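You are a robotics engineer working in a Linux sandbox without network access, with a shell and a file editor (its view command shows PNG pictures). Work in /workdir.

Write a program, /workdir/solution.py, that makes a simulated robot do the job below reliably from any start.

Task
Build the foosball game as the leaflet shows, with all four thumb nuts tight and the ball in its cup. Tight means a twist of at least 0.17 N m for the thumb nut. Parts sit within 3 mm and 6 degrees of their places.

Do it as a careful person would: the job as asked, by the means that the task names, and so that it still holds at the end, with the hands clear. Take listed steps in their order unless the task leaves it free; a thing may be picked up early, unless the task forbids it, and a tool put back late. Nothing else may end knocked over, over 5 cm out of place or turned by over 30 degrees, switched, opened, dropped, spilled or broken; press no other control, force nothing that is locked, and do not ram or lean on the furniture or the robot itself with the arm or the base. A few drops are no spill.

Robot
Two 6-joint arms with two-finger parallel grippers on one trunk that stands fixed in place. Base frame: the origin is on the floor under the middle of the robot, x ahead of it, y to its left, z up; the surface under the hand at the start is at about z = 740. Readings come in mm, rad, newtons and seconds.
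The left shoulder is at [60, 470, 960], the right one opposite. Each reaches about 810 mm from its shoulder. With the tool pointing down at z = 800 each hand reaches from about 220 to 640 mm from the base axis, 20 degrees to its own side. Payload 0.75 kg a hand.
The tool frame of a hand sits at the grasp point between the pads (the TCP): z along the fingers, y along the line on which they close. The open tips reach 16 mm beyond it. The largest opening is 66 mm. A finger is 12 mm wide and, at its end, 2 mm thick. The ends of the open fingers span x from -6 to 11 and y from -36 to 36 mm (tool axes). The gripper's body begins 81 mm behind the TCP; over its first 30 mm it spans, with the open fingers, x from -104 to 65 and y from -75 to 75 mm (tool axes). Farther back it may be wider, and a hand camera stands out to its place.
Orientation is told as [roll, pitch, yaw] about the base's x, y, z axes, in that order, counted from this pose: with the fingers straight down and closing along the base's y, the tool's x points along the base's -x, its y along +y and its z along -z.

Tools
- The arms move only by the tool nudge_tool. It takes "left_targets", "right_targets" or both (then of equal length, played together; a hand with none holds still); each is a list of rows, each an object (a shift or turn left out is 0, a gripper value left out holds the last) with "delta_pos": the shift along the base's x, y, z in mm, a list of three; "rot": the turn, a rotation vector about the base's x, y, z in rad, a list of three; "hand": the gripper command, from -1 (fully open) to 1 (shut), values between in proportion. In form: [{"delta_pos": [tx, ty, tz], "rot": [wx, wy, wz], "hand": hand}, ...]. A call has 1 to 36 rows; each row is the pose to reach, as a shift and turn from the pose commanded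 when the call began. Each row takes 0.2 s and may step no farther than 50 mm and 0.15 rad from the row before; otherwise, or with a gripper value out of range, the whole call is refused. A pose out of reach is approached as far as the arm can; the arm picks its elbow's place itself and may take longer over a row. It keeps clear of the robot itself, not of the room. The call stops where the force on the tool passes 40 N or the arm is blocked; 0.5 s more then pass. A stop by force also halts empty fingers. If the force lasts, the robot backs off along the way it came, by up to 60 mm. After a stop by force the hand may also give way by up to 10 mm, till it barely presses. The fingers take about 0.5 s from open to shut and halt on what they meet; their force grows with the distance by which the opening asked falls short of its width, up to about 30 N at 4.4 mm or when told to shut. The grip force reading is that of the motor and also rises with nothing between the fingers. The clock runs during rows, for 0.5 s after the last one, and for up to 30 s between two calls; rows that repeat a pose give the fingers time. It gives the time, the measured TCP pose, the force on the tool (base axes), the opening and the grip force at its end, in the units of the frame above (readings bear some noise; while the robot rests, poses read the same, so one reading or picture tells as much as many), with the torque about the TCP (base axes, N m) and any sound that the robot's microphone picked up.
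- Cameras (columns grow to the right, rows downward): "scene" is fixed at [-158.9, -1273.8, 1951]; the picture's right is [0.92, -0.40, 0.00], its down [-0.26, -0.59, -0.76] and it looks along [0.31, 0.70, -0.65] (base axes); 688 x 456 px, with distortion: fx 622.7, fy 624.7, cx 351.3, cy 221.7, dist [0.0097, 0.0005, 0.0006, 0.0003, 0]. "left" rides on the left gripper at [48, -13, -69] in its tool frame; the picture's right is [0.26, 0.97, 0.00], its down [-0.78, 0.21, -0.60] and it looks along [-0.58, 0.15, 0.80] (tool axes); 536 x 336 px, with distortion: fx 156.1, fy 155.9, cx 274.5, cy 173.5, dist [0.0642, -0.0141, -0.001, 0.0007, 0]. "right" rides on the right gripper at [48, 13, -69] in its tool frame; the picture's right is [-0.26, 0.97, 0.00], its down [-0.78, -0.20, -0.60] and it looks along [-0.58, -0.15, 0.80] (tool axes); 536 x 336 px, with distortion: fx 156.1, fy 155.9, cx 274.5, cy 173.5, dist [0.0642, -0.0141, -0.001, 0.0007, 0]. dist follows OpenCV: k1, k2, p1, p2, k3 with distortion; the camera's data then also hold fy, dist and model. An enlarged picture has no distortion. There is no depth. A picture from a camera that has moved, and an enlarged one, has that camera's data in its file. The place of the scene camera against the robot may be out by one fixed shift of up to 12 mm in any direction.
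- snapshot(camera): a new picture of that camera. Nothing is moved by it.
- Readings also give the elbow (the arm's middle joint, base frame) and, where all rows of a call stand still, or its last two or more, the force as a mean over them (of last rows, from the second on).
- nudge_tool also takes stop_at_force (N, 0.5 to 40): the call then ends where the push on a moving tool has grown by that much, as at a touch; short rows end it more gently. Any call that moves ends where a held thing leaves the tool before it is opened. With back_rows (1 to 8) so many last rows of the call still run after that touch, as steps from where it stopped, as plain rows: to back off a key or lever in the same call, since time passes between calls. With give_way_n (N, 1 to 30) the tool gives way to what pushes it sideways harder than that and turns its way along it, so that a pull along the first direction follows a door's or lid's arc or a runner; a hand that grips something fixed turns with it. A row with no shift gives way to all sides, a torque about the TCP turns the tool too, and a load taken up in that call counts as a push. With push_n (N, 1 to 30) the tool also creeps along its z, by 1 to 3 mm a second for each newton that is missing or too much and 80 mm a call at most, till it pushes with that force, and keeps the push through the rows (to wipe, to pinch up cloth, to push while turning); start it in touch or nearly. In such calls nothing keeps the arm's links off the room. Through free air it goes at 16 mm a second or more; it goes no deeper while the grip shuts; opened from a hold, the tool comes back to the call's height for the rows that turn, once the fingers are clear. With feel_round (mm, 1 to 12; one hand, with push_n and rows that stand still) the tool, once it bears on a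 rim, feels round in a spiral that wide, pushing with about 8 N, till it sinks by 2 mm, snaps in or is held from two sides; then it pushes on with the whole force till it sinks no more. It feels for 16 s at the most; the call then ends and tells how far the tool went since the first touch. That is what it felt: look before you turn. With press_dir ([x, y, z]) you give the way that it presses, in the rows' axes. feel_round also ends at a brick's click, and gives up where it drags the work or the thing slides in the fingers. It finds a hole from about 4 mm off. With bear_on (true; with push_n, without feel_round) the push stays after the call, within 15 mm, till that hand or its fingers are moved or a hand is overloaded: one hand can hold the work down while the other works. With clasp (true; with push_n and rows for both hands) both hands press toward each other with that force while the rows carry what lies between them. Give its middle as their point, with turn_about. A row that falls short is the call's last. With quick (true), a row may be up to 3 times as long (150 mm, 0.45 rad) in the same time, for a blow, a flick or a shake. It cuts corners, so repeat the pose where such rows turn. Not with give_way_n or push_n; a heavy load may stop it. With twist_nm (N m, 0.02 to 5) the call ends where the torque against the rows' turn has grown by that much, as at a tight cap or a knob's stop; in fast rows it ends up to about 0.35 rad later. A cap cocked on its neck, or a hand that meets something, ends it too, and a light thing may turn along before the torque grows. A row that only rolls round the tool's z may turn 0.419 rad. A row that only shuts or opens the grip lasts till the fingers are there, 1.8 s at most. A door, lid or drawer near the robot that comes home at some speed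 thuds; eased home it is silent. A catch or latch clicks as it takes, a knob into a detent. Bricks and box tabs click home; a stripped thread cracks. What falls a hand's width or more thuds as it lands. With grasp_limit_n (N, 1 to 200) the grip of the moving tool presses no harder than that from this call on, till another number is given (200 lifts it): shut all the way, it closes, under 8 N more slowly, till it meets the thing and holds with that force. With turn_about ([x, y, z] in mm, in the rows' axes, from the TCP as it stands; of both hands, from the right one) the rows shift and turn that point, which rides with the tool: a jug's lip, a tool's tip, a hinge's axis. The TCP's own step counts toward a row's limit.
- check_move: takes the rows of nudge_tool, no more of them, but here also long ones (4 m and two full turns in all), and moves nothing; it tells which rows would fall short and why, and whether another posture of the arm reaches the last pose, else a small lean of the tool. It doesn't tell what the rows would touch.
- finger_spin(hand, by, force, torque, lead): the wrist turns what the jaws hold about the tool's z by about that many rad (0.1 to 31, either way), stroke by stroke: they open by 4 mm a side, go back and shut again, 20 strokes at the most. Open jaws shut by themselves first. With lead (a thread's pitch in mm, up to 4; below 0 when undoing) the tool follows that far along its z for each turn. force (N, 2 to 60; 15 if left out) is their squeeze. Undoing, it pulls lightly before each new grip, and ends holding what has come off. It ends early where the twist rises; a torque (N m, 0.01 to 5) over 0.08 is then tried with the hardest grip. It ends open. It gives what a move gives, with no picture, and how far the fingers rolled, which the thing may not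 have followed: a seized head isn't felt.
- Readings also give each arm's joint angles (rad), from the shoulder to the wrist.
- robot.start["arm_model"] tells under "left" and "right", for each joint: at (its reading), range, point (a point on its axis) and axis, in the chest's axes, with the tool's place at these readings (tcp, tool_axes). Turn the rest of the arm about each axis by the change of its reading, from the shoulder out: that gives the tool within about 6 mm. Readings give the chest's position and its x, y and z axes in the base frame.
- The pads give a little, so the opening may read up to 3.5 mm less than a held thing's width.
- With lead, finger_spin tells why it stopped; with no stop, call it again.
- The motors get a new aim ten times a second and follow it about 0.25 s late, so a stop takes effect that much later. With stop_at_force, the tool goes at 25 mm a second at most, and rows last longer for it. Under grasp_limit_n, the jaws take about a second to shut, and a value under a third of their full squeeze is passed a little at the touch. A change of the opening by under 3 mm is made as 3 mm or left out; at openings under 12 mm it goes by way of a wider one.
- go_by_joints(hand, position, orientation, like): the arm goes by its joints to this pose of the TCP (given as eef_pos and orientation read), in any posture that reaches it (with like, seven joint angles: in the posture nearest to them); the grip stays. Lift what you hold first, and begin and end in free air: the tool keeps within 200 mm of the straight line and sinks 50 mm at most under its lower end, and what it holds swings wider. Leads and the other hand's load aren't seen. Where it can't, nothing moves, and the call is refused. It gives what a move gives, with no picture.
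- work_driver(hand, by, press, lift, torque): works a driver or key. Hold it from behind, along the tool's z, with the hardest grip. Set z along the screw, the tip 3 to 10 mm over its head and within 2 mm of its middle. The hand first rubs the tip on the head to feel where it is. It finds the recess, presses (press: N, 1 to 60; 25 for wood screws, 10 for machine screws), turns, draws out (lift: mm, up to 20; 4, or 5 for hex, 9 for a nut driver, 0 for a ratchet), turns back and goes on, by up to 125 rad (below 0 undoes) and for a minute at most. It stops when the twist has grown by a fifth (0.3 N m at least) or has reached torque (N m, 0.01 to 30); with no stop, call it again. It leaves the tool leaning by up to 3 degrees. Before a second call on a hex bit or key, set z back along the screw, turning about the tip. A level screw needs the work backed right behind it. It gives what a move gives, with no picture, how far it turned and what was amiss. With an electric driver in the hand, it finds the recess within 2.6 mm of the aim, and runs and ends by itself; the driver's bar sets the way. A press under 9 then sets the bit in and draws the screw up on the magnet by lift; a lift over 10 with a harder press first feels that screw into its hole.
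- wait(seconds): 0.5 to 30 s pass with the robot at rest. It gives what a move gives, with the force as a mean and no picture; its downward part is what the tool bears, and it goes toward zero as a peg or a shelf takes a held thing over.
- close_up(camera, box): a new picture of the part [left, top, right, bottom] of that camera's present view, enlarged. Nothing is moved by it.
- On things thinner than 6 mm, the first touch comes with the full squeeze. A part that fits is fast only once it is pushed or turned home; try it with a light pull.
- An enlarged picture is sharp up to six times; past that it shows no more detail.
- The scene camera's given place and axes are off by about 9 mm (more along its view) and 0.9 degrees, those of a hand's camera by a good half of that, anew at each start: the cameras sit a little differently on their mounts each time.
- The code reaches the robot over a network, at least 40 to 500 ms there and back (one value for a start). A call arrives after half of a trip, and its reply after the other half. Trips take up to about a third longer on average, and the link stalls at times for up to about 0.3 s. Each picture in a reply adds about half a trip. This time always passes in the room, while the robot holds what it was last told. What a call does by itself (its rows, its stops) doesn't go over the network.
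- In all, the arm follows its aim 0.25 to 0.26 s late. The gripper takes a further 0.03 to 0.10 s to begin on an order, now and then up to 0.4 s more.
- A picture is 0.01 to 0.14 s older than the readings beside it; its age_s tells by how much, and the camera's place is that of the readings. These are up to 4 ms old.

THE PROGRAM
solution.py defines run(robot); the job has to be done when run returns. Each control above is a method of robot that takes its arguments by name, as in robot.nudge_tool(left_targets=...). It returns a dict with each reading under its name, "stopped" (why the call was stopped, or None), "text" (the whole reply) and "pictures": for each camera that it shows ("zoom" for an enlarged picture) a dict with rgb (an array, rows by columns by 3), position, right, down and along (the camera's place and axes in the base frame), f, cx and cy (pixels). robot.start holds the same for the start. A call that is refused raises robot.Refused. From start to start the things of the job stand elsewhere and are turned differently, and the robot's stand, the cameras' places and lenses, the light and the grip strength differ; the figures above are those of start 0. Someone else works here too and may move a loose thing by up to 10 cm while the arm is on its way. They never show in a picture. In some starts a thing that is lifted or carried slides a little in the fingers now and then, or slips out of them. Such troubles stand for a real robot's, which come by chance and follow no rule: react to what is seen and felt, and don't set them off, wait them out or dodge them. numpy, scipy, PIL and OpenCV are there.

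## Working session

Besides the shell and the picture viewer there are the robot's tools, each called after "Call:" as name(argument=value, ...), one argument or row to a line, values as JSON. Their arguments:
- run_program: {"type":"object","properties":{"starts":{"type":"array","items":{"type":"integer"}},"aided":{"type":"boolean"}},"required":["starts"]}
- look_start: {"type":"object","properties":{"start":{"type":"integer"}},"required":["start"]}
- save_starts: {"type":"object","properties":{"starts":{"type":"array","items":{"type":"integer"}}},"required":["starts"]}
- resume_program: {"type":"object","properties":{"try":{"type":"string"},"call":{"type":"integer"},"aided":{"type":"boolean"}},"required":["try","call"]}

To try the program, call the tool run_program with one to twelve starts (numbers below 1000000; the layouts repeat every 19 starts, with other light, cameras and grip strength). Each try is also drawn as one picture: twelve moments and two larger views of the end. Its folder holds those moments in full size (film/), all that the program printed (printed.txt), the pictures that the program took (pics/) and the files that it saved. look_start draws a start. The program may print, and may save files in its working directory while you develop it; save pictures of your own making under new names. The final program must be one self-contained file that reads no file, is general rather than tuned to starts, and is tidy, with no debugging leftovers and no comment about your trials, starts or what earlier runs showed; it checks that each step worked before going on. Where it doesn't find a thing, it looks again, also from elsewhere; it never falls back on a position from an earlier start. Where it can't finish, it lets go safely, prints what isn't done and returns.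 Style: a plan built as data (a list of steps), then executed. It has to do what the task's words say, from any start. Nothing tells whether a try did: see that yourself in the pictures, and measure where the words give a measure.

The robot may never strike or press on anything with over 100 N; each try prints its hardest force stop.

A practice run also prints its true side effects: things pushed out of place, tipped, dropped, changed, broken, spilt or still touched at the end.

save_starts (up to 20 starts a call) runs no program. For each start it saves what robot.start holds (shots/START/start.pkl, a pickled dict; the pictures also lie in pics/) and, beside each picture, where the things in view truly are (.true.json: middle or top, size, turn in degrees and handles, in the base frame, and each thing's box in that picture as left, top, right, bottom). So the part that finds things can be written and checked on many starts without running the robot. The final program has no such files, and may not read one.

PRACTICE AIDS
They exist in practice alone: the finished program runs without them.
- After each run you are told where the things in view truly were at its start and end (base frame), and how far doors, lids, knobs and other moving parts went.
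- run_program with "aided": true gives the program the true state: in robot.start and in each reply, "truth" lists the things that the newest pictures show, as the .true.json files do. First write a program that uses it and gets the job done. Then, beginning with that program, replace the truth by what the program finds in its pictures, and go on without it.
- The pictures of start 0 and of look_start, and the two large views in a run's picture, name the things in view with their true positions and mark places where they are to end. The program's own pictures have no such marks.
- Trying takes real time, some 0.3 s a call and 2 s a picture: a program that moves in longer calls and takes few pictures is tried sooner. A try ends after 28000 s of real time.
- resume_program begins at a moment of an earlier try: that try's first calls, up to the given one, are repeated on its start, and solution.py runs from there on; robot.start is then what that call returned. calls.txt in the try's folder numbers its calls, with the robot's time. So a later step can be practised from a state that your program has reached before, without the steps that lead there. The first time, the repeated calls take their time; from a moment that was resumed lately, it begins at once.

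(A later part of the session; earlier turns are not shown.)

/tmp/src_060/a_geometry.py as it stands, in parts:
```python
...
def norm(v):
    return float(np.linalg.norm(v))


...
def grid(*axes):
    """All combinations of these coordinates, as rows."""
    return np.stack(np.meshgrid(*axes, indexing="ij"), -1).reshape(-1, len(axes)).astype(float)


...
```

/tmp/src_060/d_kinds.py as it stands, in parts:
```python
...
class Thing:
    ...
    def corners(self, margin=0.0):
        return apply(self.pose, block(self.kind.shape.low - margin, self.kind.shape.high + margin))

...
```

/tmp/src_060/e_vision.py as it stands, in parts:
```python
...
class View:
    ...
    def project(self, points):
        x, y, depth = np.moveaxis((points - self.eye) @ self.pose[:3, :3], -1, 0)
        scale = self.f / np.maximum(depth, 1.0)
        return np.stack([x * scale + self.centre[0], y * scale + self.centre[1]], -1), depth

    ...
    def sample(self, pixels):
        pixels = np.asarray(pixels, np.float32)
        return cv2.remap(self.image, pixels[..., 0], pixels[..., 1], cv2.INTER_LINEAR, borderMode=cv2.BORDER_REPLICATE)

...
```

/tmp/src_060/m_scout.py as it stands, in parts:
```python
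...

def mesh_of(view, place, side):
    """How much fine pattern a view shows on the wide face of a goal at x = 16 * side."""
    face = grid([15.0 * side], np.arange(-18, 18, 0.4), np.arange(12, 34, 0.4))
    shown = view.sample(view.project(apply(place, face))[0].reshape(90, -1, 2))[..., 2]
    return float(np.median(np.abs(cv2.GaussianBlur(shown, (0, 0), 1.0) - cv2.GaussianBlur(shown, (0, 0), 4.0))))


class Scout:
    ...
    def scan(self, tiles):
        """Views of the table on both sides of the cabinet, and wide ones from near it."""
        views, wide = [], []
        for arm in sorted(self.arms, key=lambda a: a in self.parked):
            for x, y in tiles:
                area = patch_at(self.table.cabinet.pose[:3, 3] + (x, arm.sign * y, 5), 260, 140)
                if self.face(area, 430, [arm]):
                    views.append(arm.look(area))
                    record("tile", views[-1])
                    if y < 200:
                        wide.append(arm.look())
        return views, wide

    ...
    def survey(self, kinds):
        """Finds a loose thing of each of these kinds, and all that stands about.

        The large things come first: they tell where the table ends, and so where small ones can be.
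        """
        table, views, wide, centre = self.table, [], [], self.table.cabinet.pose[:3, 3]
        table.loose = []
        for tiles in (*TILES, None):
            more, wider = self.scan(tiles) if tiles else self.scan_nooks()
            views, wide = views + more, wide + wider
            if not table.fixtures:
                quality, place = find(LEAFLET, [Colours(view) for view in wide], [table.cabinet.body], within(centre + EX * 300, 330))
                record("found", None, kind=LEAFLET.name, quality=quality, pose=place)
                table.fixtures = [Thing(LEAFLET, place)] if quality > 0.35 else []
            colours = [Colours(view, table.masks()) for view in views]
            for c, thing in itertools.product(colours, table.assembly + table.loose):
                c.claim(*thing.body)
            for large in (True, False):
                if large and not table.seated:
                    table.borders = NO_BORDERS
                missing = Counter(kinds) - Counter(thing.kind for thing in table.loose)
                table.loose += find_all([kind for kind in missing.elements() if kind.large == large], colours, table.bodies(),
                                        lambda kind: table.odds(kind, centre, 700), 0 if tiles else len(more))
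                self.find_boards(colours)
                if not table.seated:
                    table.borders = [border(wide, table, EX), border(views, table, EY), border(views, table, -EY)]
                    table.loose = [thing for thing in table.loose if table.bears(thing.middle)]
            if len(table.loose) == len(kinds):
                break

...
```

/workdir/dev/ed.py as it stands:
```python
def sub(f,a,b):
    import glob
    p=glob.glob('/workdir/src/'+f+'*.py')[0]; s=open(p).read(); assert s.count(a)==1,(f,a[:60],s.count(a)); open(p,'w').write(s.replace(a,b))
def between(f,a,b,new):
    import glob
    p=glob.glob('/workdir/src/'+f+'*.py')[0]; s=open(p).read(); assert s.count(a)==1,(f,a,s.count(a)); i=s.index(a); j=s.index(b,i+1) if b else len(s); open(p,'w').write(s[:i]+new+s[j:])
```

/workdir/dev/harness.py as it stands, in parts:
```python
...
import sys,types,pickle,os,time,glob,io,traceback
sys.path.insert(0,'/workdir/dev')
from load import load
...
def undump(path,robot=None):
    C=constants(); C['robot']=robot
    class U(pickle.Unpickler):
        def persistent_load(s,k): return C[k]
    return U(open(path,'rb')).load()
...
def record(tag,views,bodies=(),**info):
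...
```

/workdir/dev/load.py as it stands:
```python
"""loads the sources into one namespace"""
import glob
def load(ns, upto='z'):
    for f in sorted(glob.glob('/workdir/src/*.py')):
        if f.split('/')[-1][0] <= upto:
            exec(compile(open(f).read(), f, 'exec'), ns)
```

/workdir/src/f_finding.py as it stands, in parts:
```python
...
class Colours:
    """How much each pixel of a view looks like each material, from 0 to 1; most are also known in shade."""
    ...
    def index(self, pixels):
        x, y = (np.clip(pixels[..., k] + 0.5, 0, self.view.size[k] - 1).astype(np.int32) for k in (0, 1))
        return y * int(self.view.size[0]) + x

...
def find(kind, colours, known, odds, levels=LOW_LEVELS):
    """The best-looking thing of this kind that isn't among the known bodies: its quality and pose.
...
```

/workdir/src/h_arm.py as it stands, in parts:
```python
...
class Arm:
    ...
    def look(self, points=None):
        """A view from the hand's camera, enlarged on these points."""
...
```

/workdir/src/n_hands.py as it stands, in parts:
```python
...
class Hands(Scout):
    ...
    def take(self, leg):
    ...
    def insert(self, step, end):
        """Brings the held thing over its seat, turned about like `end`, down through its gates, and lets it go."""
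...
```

Call:
run_program(
  starts=[95,96,97,98,99,100,101,102,103,104],
)

```text
start 95: the program ran to its end; ended at 112 s after 61 calls; force stops 0; side effects: none; picture: runs/062_start95/film.png
truly, at the start (base frame, mm): foosball cabinet middle [446.0, -6.0, 791.0], turned -179.0 degrees; red keeper rod middle [369.0, 383.0, 787.0], turned -90.0 degrees; blue forward rod middle [403.0, 444.0, 771.0], turned -79.0 degrees; red forward rod middle [369.0, 278.0, 787.0], turned -90.0 degrees; blue keeper rod middle [415.0, 225.0, 787.0], turned 90.0 degrees; side rail middle [468.0, -196.0, 746.0], turned 1.0 degrees; goal middle [378.0, -340.0, 773.0], turned -90.0 degrees; red score bar middle [442.0, -373.0, 760.0], turned 0.0 degrees; side rail middle [400.0, -287.0, 762.0], turned 0.0 degrees; goal middle [378.0, -406.0, 773.0], turned -90.0 degrees; blue score bar middle [488.0, -373.0, 760.0], turned 0.0 degrees; yellow ball middle [535.0, -370.0, 758.0], turned -90.0 degrees; thumb nut middle [308.0, -450.0, 750.0], turned -9.0 degrees; thumb nut middle [272.0, -398.0, 756.0], turned -90.0 degrees; thumb nut middle [317.0, -342.0, 756.0], turned -90.0 degrees; thumb nut middle [543.0, -448.0, 751.0], turned 123.0 degrees
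truly, at the end (base frame, mm): foosball cabinet middle [446.0, -6.0, 791.0], turned -179.0 degrees; red keeper rod middle [369.0, 383.0, 787.0], turned -90.0 degrees; blue forward rod middle [403.0, 444.0, 771.0], turned -79.0 degrees; red forward rod middle [369.0, 278.0, 787.0], turned -90.0 degrees; blue keeper rod middle [415.0, 225.0, 787.0], turned 90.0 degrees; side rail middle [468.0, -196.0, 746.0], turned 1.0 degrees; goal middle [378.0, -340.0, 773.0], turned -90.0 degrees; red score bar middle [442.0, -373.0, 760.0], turned 0.0 degrees; side rail middle [400.0, -287.0, 762.0], turned 0.0 degrees; goal middle [378.0, -406.0, 773.0], turned -90.0 degrees; blue score bar middle [488.0, -373.0, 760.0], turned 0.0 degrees; yellow ball middle [535.0, -370.0, 758.0], turned -90.0 degrees; thumb nut middle [308.0, -450.0, 750.0], turned -9.0 degrees; thumb nut middle [272.0, -398.0, 756.0], turned -90.0 degrees; thumb nut middle [317.0, -342.0, 756.0], turned -90.0 degrees; thumb nut middle [543.0, -448.0, 751.0], turned 123.0 degrees
stopped
done 0
calls 61 t 111 cpu 29

start 96: the program ran to its end; ended at 98 s after 61 calls; force stops 0; side effects: none; picture: runs/062_start96/film.png
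truly, at the start (base frame, mm): foosball cabinet middle [466.0, 2.0, 791.0], turned -16.0 degrees; red keeper rod middle [447.0, 439.0, 787.0], turned -92.0 degrees; blue forward rod middle [492.0, 384.0, 787.0], turned 88.0 degrees; red forward rod middle [444.0, 334.0, 787.0], turned -92.0 degrees; blue keeper rod middle [489.0, 279.0, 787.0], turned 88.0 degrees; side rail middle [490.0, -183.0, 762.0], turned -4.0 degrees; goal middle [428.0, -290.0, 773.0], turned -90.0 degrees; red score bar middle [492.0, -323.0, 760.0], turned 0.0 degrees; side rail middle [450.0, -237.0, 762.0], turned 0.0 degrees; goal middle [428.0, -356.0, 773.0], turned -90.0 degrees; blue score bar middle [538.0, -323.0, 760.0], turned 0.0 degrees; yellow ball middle [568.0, -306.0, 757.0], turned 86.0 degrees; thumb nut middle [322.0, -371.0, 756.0], turned 109.0 degrees; thumb nut middle [592.0, -385.0, 756.0], turned 148.0 degrees; thumb nut middle [263.0, -248.0, 751.0], turned 100.0 degrees; thumb nut middle [416.0, -404.0, 748.0], turned 68.0 degrees
truly, at the end (base frame, mm): foosball cabinet middle [466.0, 2.0, 791.0], turned -16.0 degrees; red keeper rod middle [447.0, 439.0, 787.0], turned -92.0 degrees; blue forward rod middle [492.0, 384.0, 787.0], turned 88.0 degrees; red forward rod middle [444.0, 334.0, 787.0], turned -92.0 degrees; blue keeper rod middle [489.0, 279.0, 787.0], turned 88.0 degrees; side rail middle [490.0, -183.0, 762.0], turned -4.0 degrees; goal middle [428.0, -290.0, 773.0], turned -90.0 degrees; red score bar middle [492.0, -323.0, 760.0], turned 0.0 degrees; side rail middle [450.0, -237.0, 762.0], turned 0.0 degrees; goal middle [428.0, -356.0, 773.0], turned -90.0 degrees; blue score bar middle [538.0, -323.0, 760.0], turned 0.0 degrees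; yellow ball middle [568.0, -306.0, 757.0], turned 86.0 degrees; thumb nut middle [322.0, -371.0, 756.0], turned 109.0 degrees; thumb nut middle [592.0, -385.0, 756.0], turned 148.0 degrees; thumb nut middle [263.0, -248.0, 751.0], turned 100.0 degrees; rod board middle [468.0, 359.0, 769.0], turned -92.0 degrees
stopped
done 0
calls 61 t 97 cpu 31

start 97: the program ran to its end; ended at 100 s after 61 calls; force stops 0; side effects: none; picture: runs/062_start97/film.png
truly, at the start (base frame, mm): foosball cabinet middle [456.0, 30.0, 791.0], turned 175.0 degrees; red keeper rod middle [356.0, 433.0, 787.0], turned -79.0 degrees; blue forward rod middle [411.0, 390.0, 787.0], turned 101.0 degrees; red forward rod middle [376.0, 330.0, 787.0], turned -79.0 degrees; blue keeper rod middle [431.0, 287.0, 787.0], turned 101.0 degrees; side rail middle [408.0, -173.0, 762.0], turned -6.0 degrees; goal middle [376.0, -267.0, 773.0], turned -96.0 degrees; red score bar middle [435.0, -307.0, 760.0], turned -6.0 degrees; side rail middle [403.0, -217.0, 762.0], turned -6.0 degrees; goal middle [368.0, -333.0, 773.0], turned -96.0 degrees; blue score bar middle [481.0, -312.0, 760.0], turned -6.0 degrees; yellow ball middle [528.0, -315.0, 758.0], turned -97.0 degrees; thumb nut middle [270.0, -257.0, 756.0], turned -96.0 degrees; thumb nut middle [260.0, -327.0, 756.0], turned 5.0 degrees; thumb nut middle [277.0, -390.0, 748.0], turned 0.0 degrees; thumb nut middle [308.0, -318.0, 756.0], turned -96.0 degrees
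truly, at the end (base frame, mm): foosball cabinet middle [456.0, 30.0, 791.0], turned 175.0 degrees; red keeper rod middle [356.0, 433.0, 787.0], turned -79.0 degrees; blue forward rod middle [411.0, 390.0, 787.0], turned 101.0 degrees; red forward rod middle [376.0, 330.0, 787.0], turned -79.0 degrees; blue keeper rod middle [431.0, 287.0, 787.0], turned 101.0 degrees; side rail middle [408.0, -173.0, 762.0], turned -6.0 degrees; goal middle [376.0, -267.0, 773.0], turned -96.0 degrees; red score bar middle [435.0, -307.0, 760.0], turned -6.0 degrees; side rail middle [403.0, -217.0, 762.0], turned -6.0 degrees; goal middle [368.0, -333.0, 773.0], turned -96.0 degrees; blue score bar middle [481.0, -312.0, 760.0], turned -6.0 degrees; yellow ball middle [528.0, -315.0, 758.0], turned -97.0 degrees; thumb nut middle [270.0, -257.0, 756.0], turned -96.0 degrees; thumb nut middle [260.0, -327.0, 756.0], turned 5.0 degrees; thumb nut middle [277.0, -390.0, 748.0], turned 0.0 degrees; thumb nut middle [308.0, -318.0, 756.0], turned -96.0 degrees
stopped
done 0
calls 61 t 100 cpu 30

start 98: the program ran to its end; ended at 102 s after 61 calls; force stops 0; side effects: none; picture: runs/062_start98/film.png
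truly, at the start (base frame, mm): foosball cabinet middle [470.0, -64.0, 791.0], turned 7.0 degrees; red keeper rod middle [404.0, 370.0, 787.0], turned -72.0 degrees; blue forward rod middle [464.0, 334.0, 787.0], turned 108.0 degrees; red forward rod middle [436.0, 270.0, 787.0], turned -72.0 degrees; blue keeper rod middle [496.0, 234.0, 787.0], turned 108.0 degrees; side rail middle [450.0, -243.0, 762.0], turned 0.0 degrees; goal middle [302.0, -342.0, 773.0], turned -11.0 degrees; red score bar middle [492.0, -373.0, 760.0], turned 0.0 degrees; side rail middle [450.0, -287.0, 762.0], turned 0.0 degrees; goal middle [423.0, -465.0, 768.0], turned 71.0 degrees; blue score bar middle [547.0, -424.0, 760.0], turned 174.0 degrees; yellow ball middle [585.0, -370.0, 758.0], turned -90.0 degrees; thumb nut middle [316.0, -454.0, 748.0], turned 141.0 degrees; thumb nut middle [452.0, -345.0, 756.0], turned 71.0 degrees; thumb nut middle [384.0, -370.0, 756.0], turned 3.0 degrees; thumb nut middle [411.0, -331.0, 756.0], turned 180.0 degrees
truly, at the end (base frame, mm): foosball cabinet middle [470.0, -64.0, 791.0], turned 7.0 degrees; red keeper rod middle [404.0, 370.0, 787.0], turned -72.0 degrees; blue forward rod middle [464.0, 334.0, 787.0], turned 108.0 degrees; red forward rod middle [436.0, 270.0, 787.0], turned -72.0 degrees; blue keeper rod middle [496.0, 234.0, 787.0], turned 108.0 degrees; side rail middle [450.0, -243.0, 762.0], turned 0.0 degrees; goal middle [302.0, -342.0, 773.0], turned -11.0 degrees; red score bar middle [492.0, -373.0, 760.0], turned 0.0 degrees; side rail middle [450.0, -287.0, 762.0], turned 0.0 degrees; goal middle [423.0, -465.0, 768.0], turned 71.0 degrees; blue score bar middle [547.0, -424.0, 760.0], turned 174.0 degrees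; yellow ball middle [585.0, -370.0, 758.0], turned -90.0 degrees; thumb nut middle [316.0, -454.0, 748.0], turned 141.0 degrees; thumb nut middle [452.0, -345.0, 756.0], turned 71.0 degrees; thumb nut middle [384.0, -370.0, 756.0], turned 3.0 degrees; thumb nut middle [411.0, -331.0, 756.0], turned 180.0 degrees
stopped
done 0
calls 61 t 102 cpu 31

start 99: the program ran to its end; ended at 108 s after 61 calls; force stops 0; side effects: none; picture: runs/062_start99/film.png
truly, at the start (base frame, mm): foosball cabinet middle [482.0, -52.0, 791.0], turned 170.0 degrees; red keeper rod middle [418.0, 365.0, 787.0], turned -89.0 degrees; blue forward rod middle [396.0, 435.0, 771.0], turned -94.0 degrees; red forward rod middle [419.0, 260.0, 787.0], turned -89.0 degrees; blue keeper rod middle [466.0, 207.0, 787.0], turned 91.0 degrees; side rail middle [450.0, -243.0, 762.0], turned 0.0 degrees; goal middle [428.0, -340.0, 773.0], turned -90.0 degrees; red score bar middle [570.0, -451.0, 759.0], turned 1.0 degrees; side rail middle [450.0, -287.0, 762.0], turned 0.0 degrees; goal middle [428.0, -406.0, 773.0], turned -90.0 degrees; blue score bar middle [538.0, -373.0, 760.0], turned 0.0 degrees; yellow ball middle [495.0, -363.0, 757.0], turned -124.0 degrees; thumb nut middle [322.0, -342.0, 756.0], turned -90.0 degrees; thumb nut middle [322.0, -398.0, 756.0], turned -90.0 degrees; thumb nut middle [367.0, -342.0, 756.0], turned -90.0 degrees; thumb nut middle [307.0, -453.0, 748.0], turned -43.0 degrees
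truly, at the end (base frame, mm): foosball cabinet middle [482.0, -52.0, 791.0], turned 170.0 degrees; red keeper rod middle [418.0, 365.0, 787.0], turned -89.0 degrees; blue forward rod middle [396.0, 435.0, 771.0], turned -94.0 degrees; red forward rod middle [419.0, 260.0, 787.0], turned -89.0 degrees; blue keeper rod middle [466.0, 207.0, 787.0], turned 91.0 degrees; side rail middle [450.0, -243.0, 762.0], turned 0.0 degrees; goal middle [428.0, -340.0, 773.0], turned -90.0 degrees; red score bar middle [570.0, -451.0, 759.0], turned 1.0 degrees; side rail middle [450.0, -287.0, 762.0], turned 0.0 degrees; goal middle [428.0, -406.0, 773.0], turned -90.0 degrees; blue score bar middle [538.0, -373.0, 760.0], turned 0.0 degrees; yellow ball middle [495.0, -363.0, 757.0], turned -124.0 degrees; thumb nut middle [322.0, -342.0, 756.0], turned -90.0 degrees; thumb nut middle [322.0, -398.0, 756.0], turned -90.0 degrees; thumb nut middle [367.0, -342.0, 756.0], turned -90.0 degrees; thumb nut middle [307.0, -453.0, 748.0], turned -43.0 degrees
stopped
done 0
calls 61 t 107 cpu 29

start 100: the program ran to its end; ended at 106 s after 61 calls; force stops 0; side effects: none; picture: runs/062_start100/film.png
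truly, at the start (base frame, mm): foosball cabinet middle [546.0, 20.0, 791.0], turned -178.0 degrees; red keeper rod middle [514.0, 475.0, 787.0], turned -99.0 degrees; blue forward rod middle [552.0, 415.0, 787.0], turned 81.0 degrees; red forward rod middle [499.0, 371.0, 787.0], turned -99.0 degrees; blue keeper rod middle [536.0, 312.0, 787.0], turned 81.0 degrees; side rail middle [500.0, -133.0, 762.0], turned -1.0 degrees; goal middle [475.0, -229.0, 773.0], turned -91.0 degrees; red score bar middle [538.0, -264.0, 760.0], turned -1.0 degrees; side rail middle [499.0, -177.0, 762.0], turned -1.0 degrees; goal middle [473.0, -295.0, 773.0], turned -91.0 degrees; blue score bar middle [584.0, -265.0, 760.0], turned -1.0 degrees; yellow ball middle [631.0, -263.0, 758.0], turned -91.0 degrees; thumb nut middle [369.0, -229.0, 756.0], turned -91.0 degrees; thumb nut middle [357.0, -351.0, 748.0], turned 48.0 degrees; thumb nut middle [414.0, -345.0, 751.0], turned -7.0 degrees; thumb nut middle [416.0, -252.0, 756.0], turned -54.0 degrees
truly, at the end (base frame, mm): foosball cabinet middle [546.0, 20.0, 791.0], turned -178.0 degrees; red keeper rod middle [514.0, 475.0, 787.0], turned -99.0 degrees; blue forward rod middle [552.0, 415.0, 787.0], turned 81.0 degrees; red forward rod middle [499.0, 371.0, 787.0], turned -99.0 degrees; blue keeper rod middle [536.0, 312.0, 787.0], turned 81.0 degrees; side rail middle [500.0, -133.0, 762.0], turned -1.0 degrees; goal middle [475.0, -229.0, 773.0], turned -91.0 degrees; red score bar middle [538.0, -264.0, 760.0], turned -1.0 degrees; side rail middle [499.0, -177.0, 762.0], turned -1.0 degrees; goal middle [473.0, -295.0, 773.0], turned -91.0 degrees; blue score bar middle [584.0, -265.0, 760.0], turned -1.0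 degrees; yellow ball middle [631.0, -263.0, 758.0], turned -91.0 degrees; thumb nut middle [369.0, -229.0, 756.0], turned -91.0 degrees; thumb nut middle [357.0, -351.0, 748.0], turned 48.0 degrees; thumb nut middle [414.0, -345.0, 751.0], turned -7.0 degrees; thumb nut middle [416.0, -252.0, 756.0], turned -54.0 degrees
stopped
done 0
calls 61 t 105 cpu 28

start 101: the program ran to its end; ended at 130 s after 61 calls; force stops 0; side effects: none; picture: runs/062_start101/film.png
truly, at the start (base frame, mm): foosball cabinet middle [439.0, 52.0, 791.0], turned 8.0 degrees; red keeper rod middle [366.0, 433.0, 787.0], turned -96.0 degrees; blue forward rod middle [407.0, 375.0, 787.0], turned 84.0 degrees; red forward rod middle [356.0, 328.0, 787.0], turned -96.0 degrees; blue keeper rod middle [397.0, 271.0, 787.0], turned 84.0 degrees; side rail middle [424.0, -192.0, 762.0], turned 179.0 degrees; goal middle [378.0, -290.0, 773.0], turned -90.0 degrees; red score bar middle [442.0, -323.0, 760.0], turned 0.0 degrees; side rail middle [400.0, -237.0, 762.0], turned 0.0 degrees; goal middle [391.0, -410.0, 770.0], turned 165.0 degrees; blue score bar middle [526.0, -351.0, 760.0], turned 78.0 degrees; yellow ball middle [531.0, -404.0, 749.0], turned -42.0 degrees; thumb nut middle [296.0, -284.0, 756.0], turned 31.0 degrees; thumb nut middle [272.0, -348.0, 756.0], turned -90.0 degrees; thumb nut middle [360.0, -336.0, 756.0], turned -50.0 degrees; thumb nut middle [331.0, -388.0, 756.0], turned 48.0 degrees
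truly, at the end (base frame, mm): foosball cabinet middle [439.0, 52.0, 791.0], turned 8.0 degrees; red keeper rod middle [366.0, 433.0, 787.0], turned -96.0 degrees; blue forward rod middle [407.0, 375.0, 787.0], turned 84.0 degrees; red forward rod middle [356.0, 328.0, 787.0], turned -96.0 degrees; blue keeper rod middle [397.0, 271.0, 787.0], turned 84.0 degrees; side rail middle [424.0, -192.0, 762.0], turned 179.0 degrees; goal middle [378.0, -290.0, 773.0], turned -90.0 degrees; red score bar middle [442.0, -323.0, 760.0], turned 0.0 degrees; side rail middle [400.0, -237.0, 762.0], turned 0.0 degrees; goal middle [391.0, -410.0, 770.0], turned 165.0 degrees; blue score bar middle [526.0, -351.0, 760.0], turned 78.0 degrees; yellow ball middle [531.0, -404.0, 749.0], turned -42.0 degrees; thumb nut middle [296.0, -284.0, 756.0], turned 31.0 degrees; thumb nut middle [272.0, -348.0, 756.0], turned -90.0 degrees; thumb nut middle [360.0, -336.0, 756.0], turned -50.0 degrees; thumb nut middle [331.0, -388.0, 756.0], turned 48.0 degrees
stopped
done 0
calls 61 t 128 cpu 29

start 102: the program ran to its end; ended at 118 s after 61 calls; force stops 0; side effects: none; picture: runs/062_start102/film.png
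truly, at the start (base frame, mm): foosball cabinet middle [420.0, -17.0, 791.0], turned -90.0 degrees; red keeper rod middle [370.0, 399.0, 787.0], turned -93.0 degrees; blue forward rod middle [413.0, 343.0, 787.0], turned 87.0 degrees; red forward rod middle [364.0, 294.0, 787.0], turned -93.0 degrees; blue keeper rod middle [407.0, 238.0, 787.0], turned 87.0 degrees; side rail middle [400.0, -243.0, 762.0], turned 0.0 degrees; goal middle [378.0, -340.0, 773.0], turned -90.0 degrees; red score bar middle [442.0, -373.0, 760.0], turned 0.0 degrees; side rail middle [422.0, -275.0, 762.0], turned 0.0 degrees; goal middle [378.0, -406.0, 773.0], turned -90.0 degrees; blue score bar middle [488.0, -373.0, 760.0], turned 0.0 degrees; yellow ball middle [535.0, -370.0, 758.0], turned -90.0 degrees; thumb nut middle [272.0, -342.0, 756.0], turned -90.0 degrees; thumb nut middle [273.0, -454.0, 748.0], turned 11.0 degrees; thumb nut middle [533.0, -438.0, 756.0], turned 117.0 degrees; thumb nut middle [312.0, -362.0, 756.0], turned 71.0 degrees
truly, at the end (base frame, mm): foosball cabinet middle [420.0, -17.0, 791.0], turned -90.0 degrees; red keeper rod middle [370.0, 399.0, 787.0], turned -93.0 degrees; blue forward rod middle [413.0, 343.0, 787.0], turned 87.0 degrees; red forward rod middle [364.0, 294.0, 787.0], turned -93.0 degrees; blue keeper rod middle [407.0, 238.0, 787.0], turned 87.0 degrees; side rail middle [400.0, -243.0, 762.0], turned 0.0 degrees; goal middle [378.0, -340.0, 773.0], turned -90.0 degrees; red score bar middle [442.0, -373.0, 760.0], turned 0.0 degrees; side rail middle [422.0, -275.0, 762.0], turned 0.0 degrees; goal middle [378.0, -406.0, 773.0], turned -90.0 degrees; blue score bar middle [488.0, -373.0, 760.0], turned 0.0 degrees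; yellow ball middle [535.0, -370.0, 758.0], turned -90.0 degrees; thumb nut middle [272.0, -342.0, 756.0], turned -90.0 degrees; thumb nut middle [273.0, -454.0, 748.0], turned 11.0 degrees; thumb nut middle [533.0, -438.0, 756.0], turned 117.0 degrees; thumb nut middle [312.0, -362.0, 756.0], turned 71.0 degrees
stopped
done 0
calls 61 t 118 cpu 30

start 103: the program ran to its end; ended at 130 s after 61 calls; force stops 0; side effects: none; picture: runs/062_start103/film.png
truly, at the start (base frame, mm): foosball cabinet middle [446.0, -68.0, 791.0], turned -95.0 degrees; red keeper rod middle [375.0, 348.0, 787.0], turned -92.0 degrees; blue forward rod middle [420.0, 293.0, 787.0], turned 88.0 degrees; red forward rod middle [372.0, 243.0, 787.0], turned -92.0 degrees; blue keeper rod middle [417.0, 188.0, 787.0], turned 88.0 degrees; side rail middle [400.0, -293.0, 762.0], turned 0.0 degrees; goal middle [378.0, -390.0, 773.0], turned -90.0 degrees; red score bar middle [442.0, -423.0, 760.0], turned 0.0 degrees; side rail middle [400.0, -337.0, 762.0], turned 0.0 degrees; goal middle [391.0, -482.0, 773.0], turned 134.0 degrees; blue score bar middle [489.0, -478.0, 760.0], turned -173.0 degrees; yellow ball middle [535.0, -420.0, 758.0], turned -90.0 degrees; thumb nut middle [260.0, -408.0, 756.0], turned -68.0 degrees; thumb nut middle [264.0, -503.0, 748.0], turned -154.0 degrees; thumb nut middle [313.0, -500.0, 750.0], turned -74.0 degrees; thumb nut middle [317.0, -418.0, 756.0], turned -33.0 degrees
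truly, at the end (base frame, mm): foosball cabinet middle [446.0, -68.0, 791.0], turned -95.0 degrees; red keeper rod middle [375.0, 348.0, 787.0], turned -92.0 degrees; blue forward rod middle [420.0, 293.0, 787.0], turned 88.0 degrees; red forward rod middle [372.0, 243.0, 787.0], turned -92.0 degrees; blue keeper rod middle [417.0, 188.0, 787.0], turned 88.0 degrees; side rail middle [400.0, -293.0, 762.0], turned 0.0 degrees; goal middle [378.0, -390.0, 773.0], turned -90.0 degrees; red score bar middle [442.0, -423.0, 760.0], turned 0.0 degrees; side rail middle [400.0, -337.0, 762.0], turned 0.0 degrees; goal middle [391.0, -482.0, 773.0], turned 134.0 degrees; blue score bar middle [489.0, -478.0, 760.0], turned -173.0 degrees; yellow ball middle [535.0, -420.0, 758.0], turned -90.0 degrees; thumb nut middle [260.0, -408.0, 756.0], turned -68.0 degrees; thumb nut middle [264.0, -503.0, 748.0], turned -154.0 degrees; thumb nut middle [313.0, -500.0, 750.0], turned -74.0 degrees; thumb nut middle [317.0, -418.0, 756.0], turned -33.0 degrees
stopped
done 0
calls 61 t 129 cpu 28

start 104: the program ran to its end; ended at 115 s after 61 calls; force stops 0; side effects: none; picture: runs/062_start104/film.png
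truly, at the start (base frame, mm): foosball cabinet middle [601.0, -65.0, 791.0], turned 174.0 degrees; red keeper rod middle [532.0, 398.0, 787.0], turned -87.0 degrees; blue forward rod middle [581.0, 347.0, 787.0], turned 93.0 degrees; red forward rod middle [537.0, 293.0, 787.0], turned -87.0 degrees; blue keeper rod middle [586.0, 242.0, 787.0], turned 93.0 degrees; side rail middle [490.0, -242.0, 761.0], turned -4.0 degrees; goal middle [528.0, -340.0, 773.0], turned -90.0 degrees; red score bar middle [592.0, -373.0, 760.0], turned 0.0 degrees; side rail middle [550.0, -287.0, 762.0], turned 0.0 degrees; goal middle [525.0, -396.0, 773.0], turned -176.0 degrees; blue score bar middle [667.0, -390.0, 760.0], turned -89.0 degrees; yellow ball middle [687.0, -451.0, 749.0], turned 151.0 degrees; thumb nut middle [425.0, -367.0, 756.0], turned -168.0 degrees; thumb nut middle [453.0, -458.0, 751.0], turned -175.0 degrees; thumb nut middle [504.0, -454.0, 748.0], turned -113.0 degrees; thumb nut middle [467.0, -398.0, 756.0], turned -90.0 degrees
truly, at the end (base frame, mm): foosball cabinet middle [601.0, -65.0, 791.0], turned 174.0 degrees; red keeper rod middle [532.0, 398.0, 787.0], turned -87.0 degrees; blue forward rod middle [581.0, 347.0, 787.0], turned 93.0 degrees; red forward rod middle [537.0, 293.0, 787.0], turned -87.0 degrees; blue keeper rod middle [586.0, 242.0, 787.0], turned 93.0 degrees; side rail middle [490.0, -242.0, 761.0], turned -4.0 degrees; goal middle [528.0, -340.0, 773.0], turned -90.0 degrees; red score bar middle [592.0, -373.0, 760.0], turned 0.0 degrees; side rail middle [550.0, -287.0, 762.0], turned 0.0 degrees; goal middle [525.0, -396.0, 773.0], turned -176.0 degrees; blue score bar middle [667.0, -390.0, 760.0], turned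 -89.0 degrees; yellow ball middle [687.0, -451.0, 749.0], turned 151.0 degrees; thumb nut middle [425.0, -367.0, 756.0], turned -168.0 degrees; thumb nut middle [453.0, -458.0, 751.0], turned -175.0 degrees; thumb nut middle [504.0, -454.0, 748.0], turned -113.0 degrees; thumb nut middle [467.0, -398.0, 756.0], turned -90.0 degrees
stopped
done 0
calls 61 t 114 cpu 30
```

```bash
cd /workdir; cat > dev/t_border2.py <<'E'
import sys,glob,time; sys.path.insert(0,'/workdir/dev')
import harness as H, numpy as np, cv2
F=H.F; from foos import *
def border(colours, table, inward, show=False):
    along = np.cross(EZ, inward)
    feet = np.vstack([thing.corners() for thing in [table.cabinet] + table.fixtures] + [t.middle for t in table.loose if t.kind.large])
    gaps, slopes = grid(np.arange(14, 290, 3.0), np.arange(-0.14, 0.141, 0.014)).T
    normals, marks = inward - np.outer(slopes, along), np.arange((feet @ along).min(), (feet @ along).max(), 20)
    offsets = (normals @ feet.T).min(1) - gaps
    depths = offsets[:, None] + np.outer(slopes, marks)
    points, steps, counts = depths[..., None] * inward + np.outer(marks, along) + EZ * TABLE, np.zeros((len(gaps), 3)), 6.0
    for c in colours:
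        view=c.view
        before, after = (view.project(points + inward * side)[0] for side in (-6, 6))
        seen = c.free.take(c.index(before)) & c.free.take(c.index(after))
        steps = steps + (np.tanh((view.sample(after) - view.sample(before)) / 0.3) * seen[..., None]).sum(1)
        counts = counts + seen.sum(1)
    scores, middles = np.linalg.norm(steps, axis=1) / counts, depths.mean(1)
    inner = middles[scores >= max(0.6 * scores.max(), min(0.25, scores.max()))].max()
    best = np.argmax(scores * (np.abs(middles - inner) < 14))
    prof=scores.reshape(-1,21).max(1); pk=[i for i in range(len(prof)) if prof[i]==prof[max(0,i-5):i+6].max() and prof[i]>0.12]
    return '%.0f s%.2f g%.0f %.2f |'%(offsets[best],slopes[best],gaps[best],scores[best])+' '.join('g%d:%.2f'%(14+3*i,prof[i]) for i in pk)
for run in sorted(glob.glob('runs/06[12]_*')):
    print(run[-8:],end=' ')
    for n in range(3):
        d=H.undump(run+'/border%d.pkl'%n); cs=[Colours(v) for v in d['views']]
        print('\t',border(cs,d['table'],d['inward']))
E
python3 dev/t_border2.py; grep -h " edge " runs/062_*/log.txt | awk 'NR%2==1' | cut -c10-100
```

```text
_start85 	 340 s0.01 g50 0.63 |g50:0.63 g83:0.14 g101:0.16 g125:0.16 g236:0.49 g281:0.36
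	 -613 s0.00 g170 0.77 |g170:0.77 g212:0.46 g242:0.16 g284:0.24
	 -582 s0.00 g152 0.47 |g17:0.13 g155:0.48
start100 	 288 s-0.01 g38 0.65 |g38:0.65 g80:0.14 g179:0.62 g224:0.69
	 -510 s0.00 g176 0.62 |g176:0.62 g230:0.41 g278:0.13
	 -703 s0.13 g134 0.09 |
start101 	 192 s0.00 g17 0.97 |g17:0.97 g68:0.60
	 -577 s-0.03 g170 0.82 |g170:0.82
	 -634 s0.00 g158 0.88 |g38:0.13 g158:0.88 g227:0.29 g287:0.23
start102 	 188 s0.00 g29 0.87 |g29:0.87 g74:0.59
	 -617 s-0.01 g170 0.78 |g170:0.78
	 -582 s-0.01 g146 0.87 |g146:0.87 g200:0.38
start103 	 194 s0.00 g38 1.08 |g38:1.08 g65:0.59 g98:0.63
	 -651 s0.01 g167 0.80 |g14:0.14 g167:0.80 g242:0.15
	 -538 s0.00 g158 0.94 |g14:0.14 g158:0.94
start104 	 339 s0.01 g50 0.50 |g50:0.50 g101:0.13 g197:0.34 g230:0.39 g287:0.16
	 -601 s0.01 g167 0.77 |g167:0.77 g209:0.43 g281:0.26
	 -560 s-0.03 g149 0.62 |g14:0.14 g149:0.62
_start95 	 190 s0.00 g38 0.79 |g38:0.79 g65:0.71 g92:0.69
	 -603 s0.01 g167 0.55 |g14:0.15 g167:0.55 g263:0.18
	 -585 s0.00 g143 0.74 |g20:0.19 g71:0.12 g143:0.74 g209:0.35 g284:0.32
_start96 	 240 s0.00 g29 0.42 |g29:0.42 g113:0.57 g143:0.66
	 -547 s0.01 g161 0.65 |g161:0.65
	 -637 s0.00 g167 0.79 |g14:0.18 g56:0.14 g167:0.79
_start97 	 195 s0.00 g20 1.07 |g20:1.07 g50:0.73 g83:0.59
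	 -551 s0.01 g170 0.79 |g170:0.79 g257:0.14
	 -626 s-0.01 g140 0.94 |g14:0.13 g140:0.94 g206:0.13
_start98 	 247 s-0.03 g29 0.48 |g29:0.48 g101:0.53 g137:0.70
	 -613 s-0.01 g170 0.83 |g23:0.14 g170:0.83
	 -563 s0.14 g26 0.10 |
_start99 	 244 s0.00 g38 0.48 |g38:0.48 g116:0.71 g152:0.45
	 -610 s0.00 g170 0.78 |g170:0.78 g266:0.18
	 -577 s-0.01 g146 0.60 |g14:0.24 g146:0.60
edge normal=[1.   0.01 0.  ] offset=284.59 gap=41.00 score=0.34 top=0.34
edge normal=[ 1. -0.  0.] offset=191.59 gap=17.00 score=0.44 top=0.44
edge normal=[ 1. -0.  0.] offset=187.63 gap=29.00 score=0.41 top=0.41
edge normal=[ 1. -0.  0.] offset=193.66 gap=38.00 score=0.50 top=0.50
edge normal=[ 1.   -0.01  0.  ] offset=155.35 gap=191.00 score=0.20 top=0.20
edge normal=[ 1. -0.  0.] offset=190.29 gap=38.00 score=0.58 top=0.58
dge normal=[ 1. -0.  0.] offset=240.49 gap=29.00 score=0.33 top=0.43
edge normal=[ 1. -0.  0.] offset=195.28 gap=20.00 score=0.70 top=0.70
edge normal=[1.   0.03 0.  ] offset=246.87 gap=29.00 score=0.31 top=0.35
edge normal=[ 1. -0.  0.] offset=244.99 gap=17.00 score=0.33 top=0.47
```

```bash
cd /workdir; python3 - <<'E'
exec(open('dev/ed.py').read())
between('m_','def border(','def mesh_of(','''def border(colours, table, inward):
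    """An edge of the table: the innermost long straight edge between the large things on it and the robot's stand.

    The end of a rail or rod may overhang it.
    """
    along = np.cross(EZ, inward)
    feet = np.vstack([thing.corners() for thing in [table.cabinet] + table.fixtures]
                     + [(thing.corners() + thing.middle) / 2 for thing in table.loose if thing.kind.large])
    gaps, slopes = grid(np.arange(14, 290, 3.0), np.arange(-0.14, 0.141, 0.014)).T
    normals, marks = inward - np.outer(slopes, along), np.arange((feet @ along).min(), (feet @ along).max(), 20)
    offsets = (normals @ feet.T).min(1) - gaps
    depths = offsets[:, None] + np.outer(slopes, marks)
    points, steps, counts = depths[..., None] * inward + np.outer(marks, along) + EZ * TABLE, np.zeros((len(gaps), 3)), 6.0
    for c in colours:
        before, after = (c.view.project(points + inward * side)[0] for side in (-6, 6))
        seen = c.free.take(c.index(before)) & c.free.take(c.index(after))
        steps = steps + (np.tanh((c.view.sample(after) - c.view.sample(before)) / 0.3) * seen[..., None]).sum(1)
        counts = counts + seen.sum(1)
    scores, middles = np.linalg.norm(steps, axis=1) / counts * (points[..., 0].mean(1) > STAND_FRONT + 3), depths.mean(1)
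    inner = middles[scores >= 0.55 * scores.max()].max()
    best = np.argmax(scores * (np.abs(middles - inner) < 14))
    record("edge", None, normal=normals[best], offset=offsets[best], gap=gaps[best], score=scores[best], top=scores.max())
    return np.r_[normals[best, :2], offsets[best]] if scores[best] > 0.22 else np.r_[inward[:2], (feet @ inward).min() - 5]


''')
sub('m_','wide.append(arm.look())','wide.append(Colours(arm.look()))')
sub('m_','"""Views of the table on both sides of the cabinet, and wide ones from near it."""','"""Views of the table on both sides of the cabinet, and the colours of wide ones from near it."""')
sub('m_','find(LEAFLET, [Colours(view) for view in wide], [table','find(LEAFLET, wide, [table')
sub('m_','border(views, table, EY), border(views, table, -EY)','border(colours, table, EY), border(colours, table, -EY)')
E
grep -n "def border" -B3 -A3 src/m_scout.py | head -20; grep -n "def mesh_of" -B4 -A2 src/m_scout.py
cat > dev/t_border3.py <<'E'
import sys,glob,time; sys.path.insert(0,'/workdir/dev')
import harness as H, numpy as np, cv2
F=H.F
F.record=lambda tag,v,**k: print(' g%.0f %.2f/%.2f'%(k['gap'],k['score'],k['top']),end='')
for run in sorted(glob.glob('runs/06[12]_*')):
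    print(run[-8:],end=' ')
    for n in range(3):
        d=H.undump(run+'/border%d.pkl'%n); cs=[F.Colours(v) for v in d['views']]
        print('',F.border(cs,d['table'],d['inward']),end='')
    print()
E
python3 dev/t_border3.py; grep -n "^def find(" -A40 src/f_finding.py | grep -n "claim\|maps"
```

```text
14-    return np.asarray(point, float) + block((-half_x, -half_y, 0), (half_x, half_y, 0))
15-
16-
17:def border(colours, table, inward):
18-    """An edge of the table: the innermost long straight edge between the large things on it and the robot's stand.
19-
20-    The end of a rail or rod may overhang it.
38-    record("edge", None, normal=normals[best], offset=offsets[best], gap=gaps[best], score=scores[best], top=scores.max())
39-    return np.r_[normals[best, :2], offsets[best]] if scores[best] > 0.22 else np.r_[inward[:2], (feet @ inward).min() - 5]
40-
41-
42:def mesh_of(view, place, side):
43-    """How much fine pattern a view shows on the wide face of a goal at x = 16 * side."""
44-    face = grid([15.0 * side], np.arange(-18, 18, 0.4), np.arange(12, 34, 0.4))
_start85  g50 0.63/0.63 [  1.    -0.01 339.72] g170 0.77/0.77 [   0.      1.   -613.19] g149 0.47/0.48 [   0.03   -1.   -559.16]
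start100  g38 0.65/0.65 [  1.     0.01 287.59] g176 0.62/0.62 [   0.      1.   -510.34] g17 0.08/0.09 [  -0.    -1.  -526.3]
start101  g17 0.97/0.97 [  1.    -0.   191.59] g170 0.82/0.82 [  -0.03    1.   -577.36] g158 0.88/0.88 [  -0.    -1.  -634.2]
start102  g29 0.87/0.87 [  1.    -0.   187.63] g170 0.78/0.78 [  -0.01    1.   -617.19] g146 0.87/0.87 [   0.01   -1.   -581.51]
start103  g38 1.08/1.08 [  1.    -0.   193.66] g167 0.80/0.80 [   0.01    1.   -651.19] g158 0.94/0.94 [  -0.     -1.   -537.76]
start104  g50 0.50/0.50 [  1.    -0.01 339.28] g167 0.77/0.77 [   0.01    1.   -601.17] g149 0.62/0.62 [   0.03   -1.   -559.72]
_start95  g38 0.76/0.76 [  1.    -0.   190.29] g167 0.55/0.55 [   0.01    1.   -603.19] g128 0.74/0.74 [  -0.     -1.   -587.59]
_start96  g29 0.42/0.42 [  1.    -0.   240.49] g161 0.65/0.65 [   0.01    1.   -547.15] g167 0.79/0.79 [  -0.     -1.   -637.37]
_start97  g20 1.07/1.07 [  1.    -0.   195.28] g170 0.79/0.79 [   0.01    1.   -550.95] g140 0.94/0.94 [   0.01   -1.   -625.6 ]
_start98  g29 0.48/0.48 [  1.     0.03 246.87] g170 0.83/0.83 [  -0.01    1.   -612.8 ] g26 0.10/0.10 [  -0.     -1.   -462.66]
_start99  g38 0.47/0.47 [  1.    -0.   243.84] g170 0.78/0.78 [   0.      1.   -610.29] g140 0.59/0.59 [  -0.     -1.   -585.76]
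```

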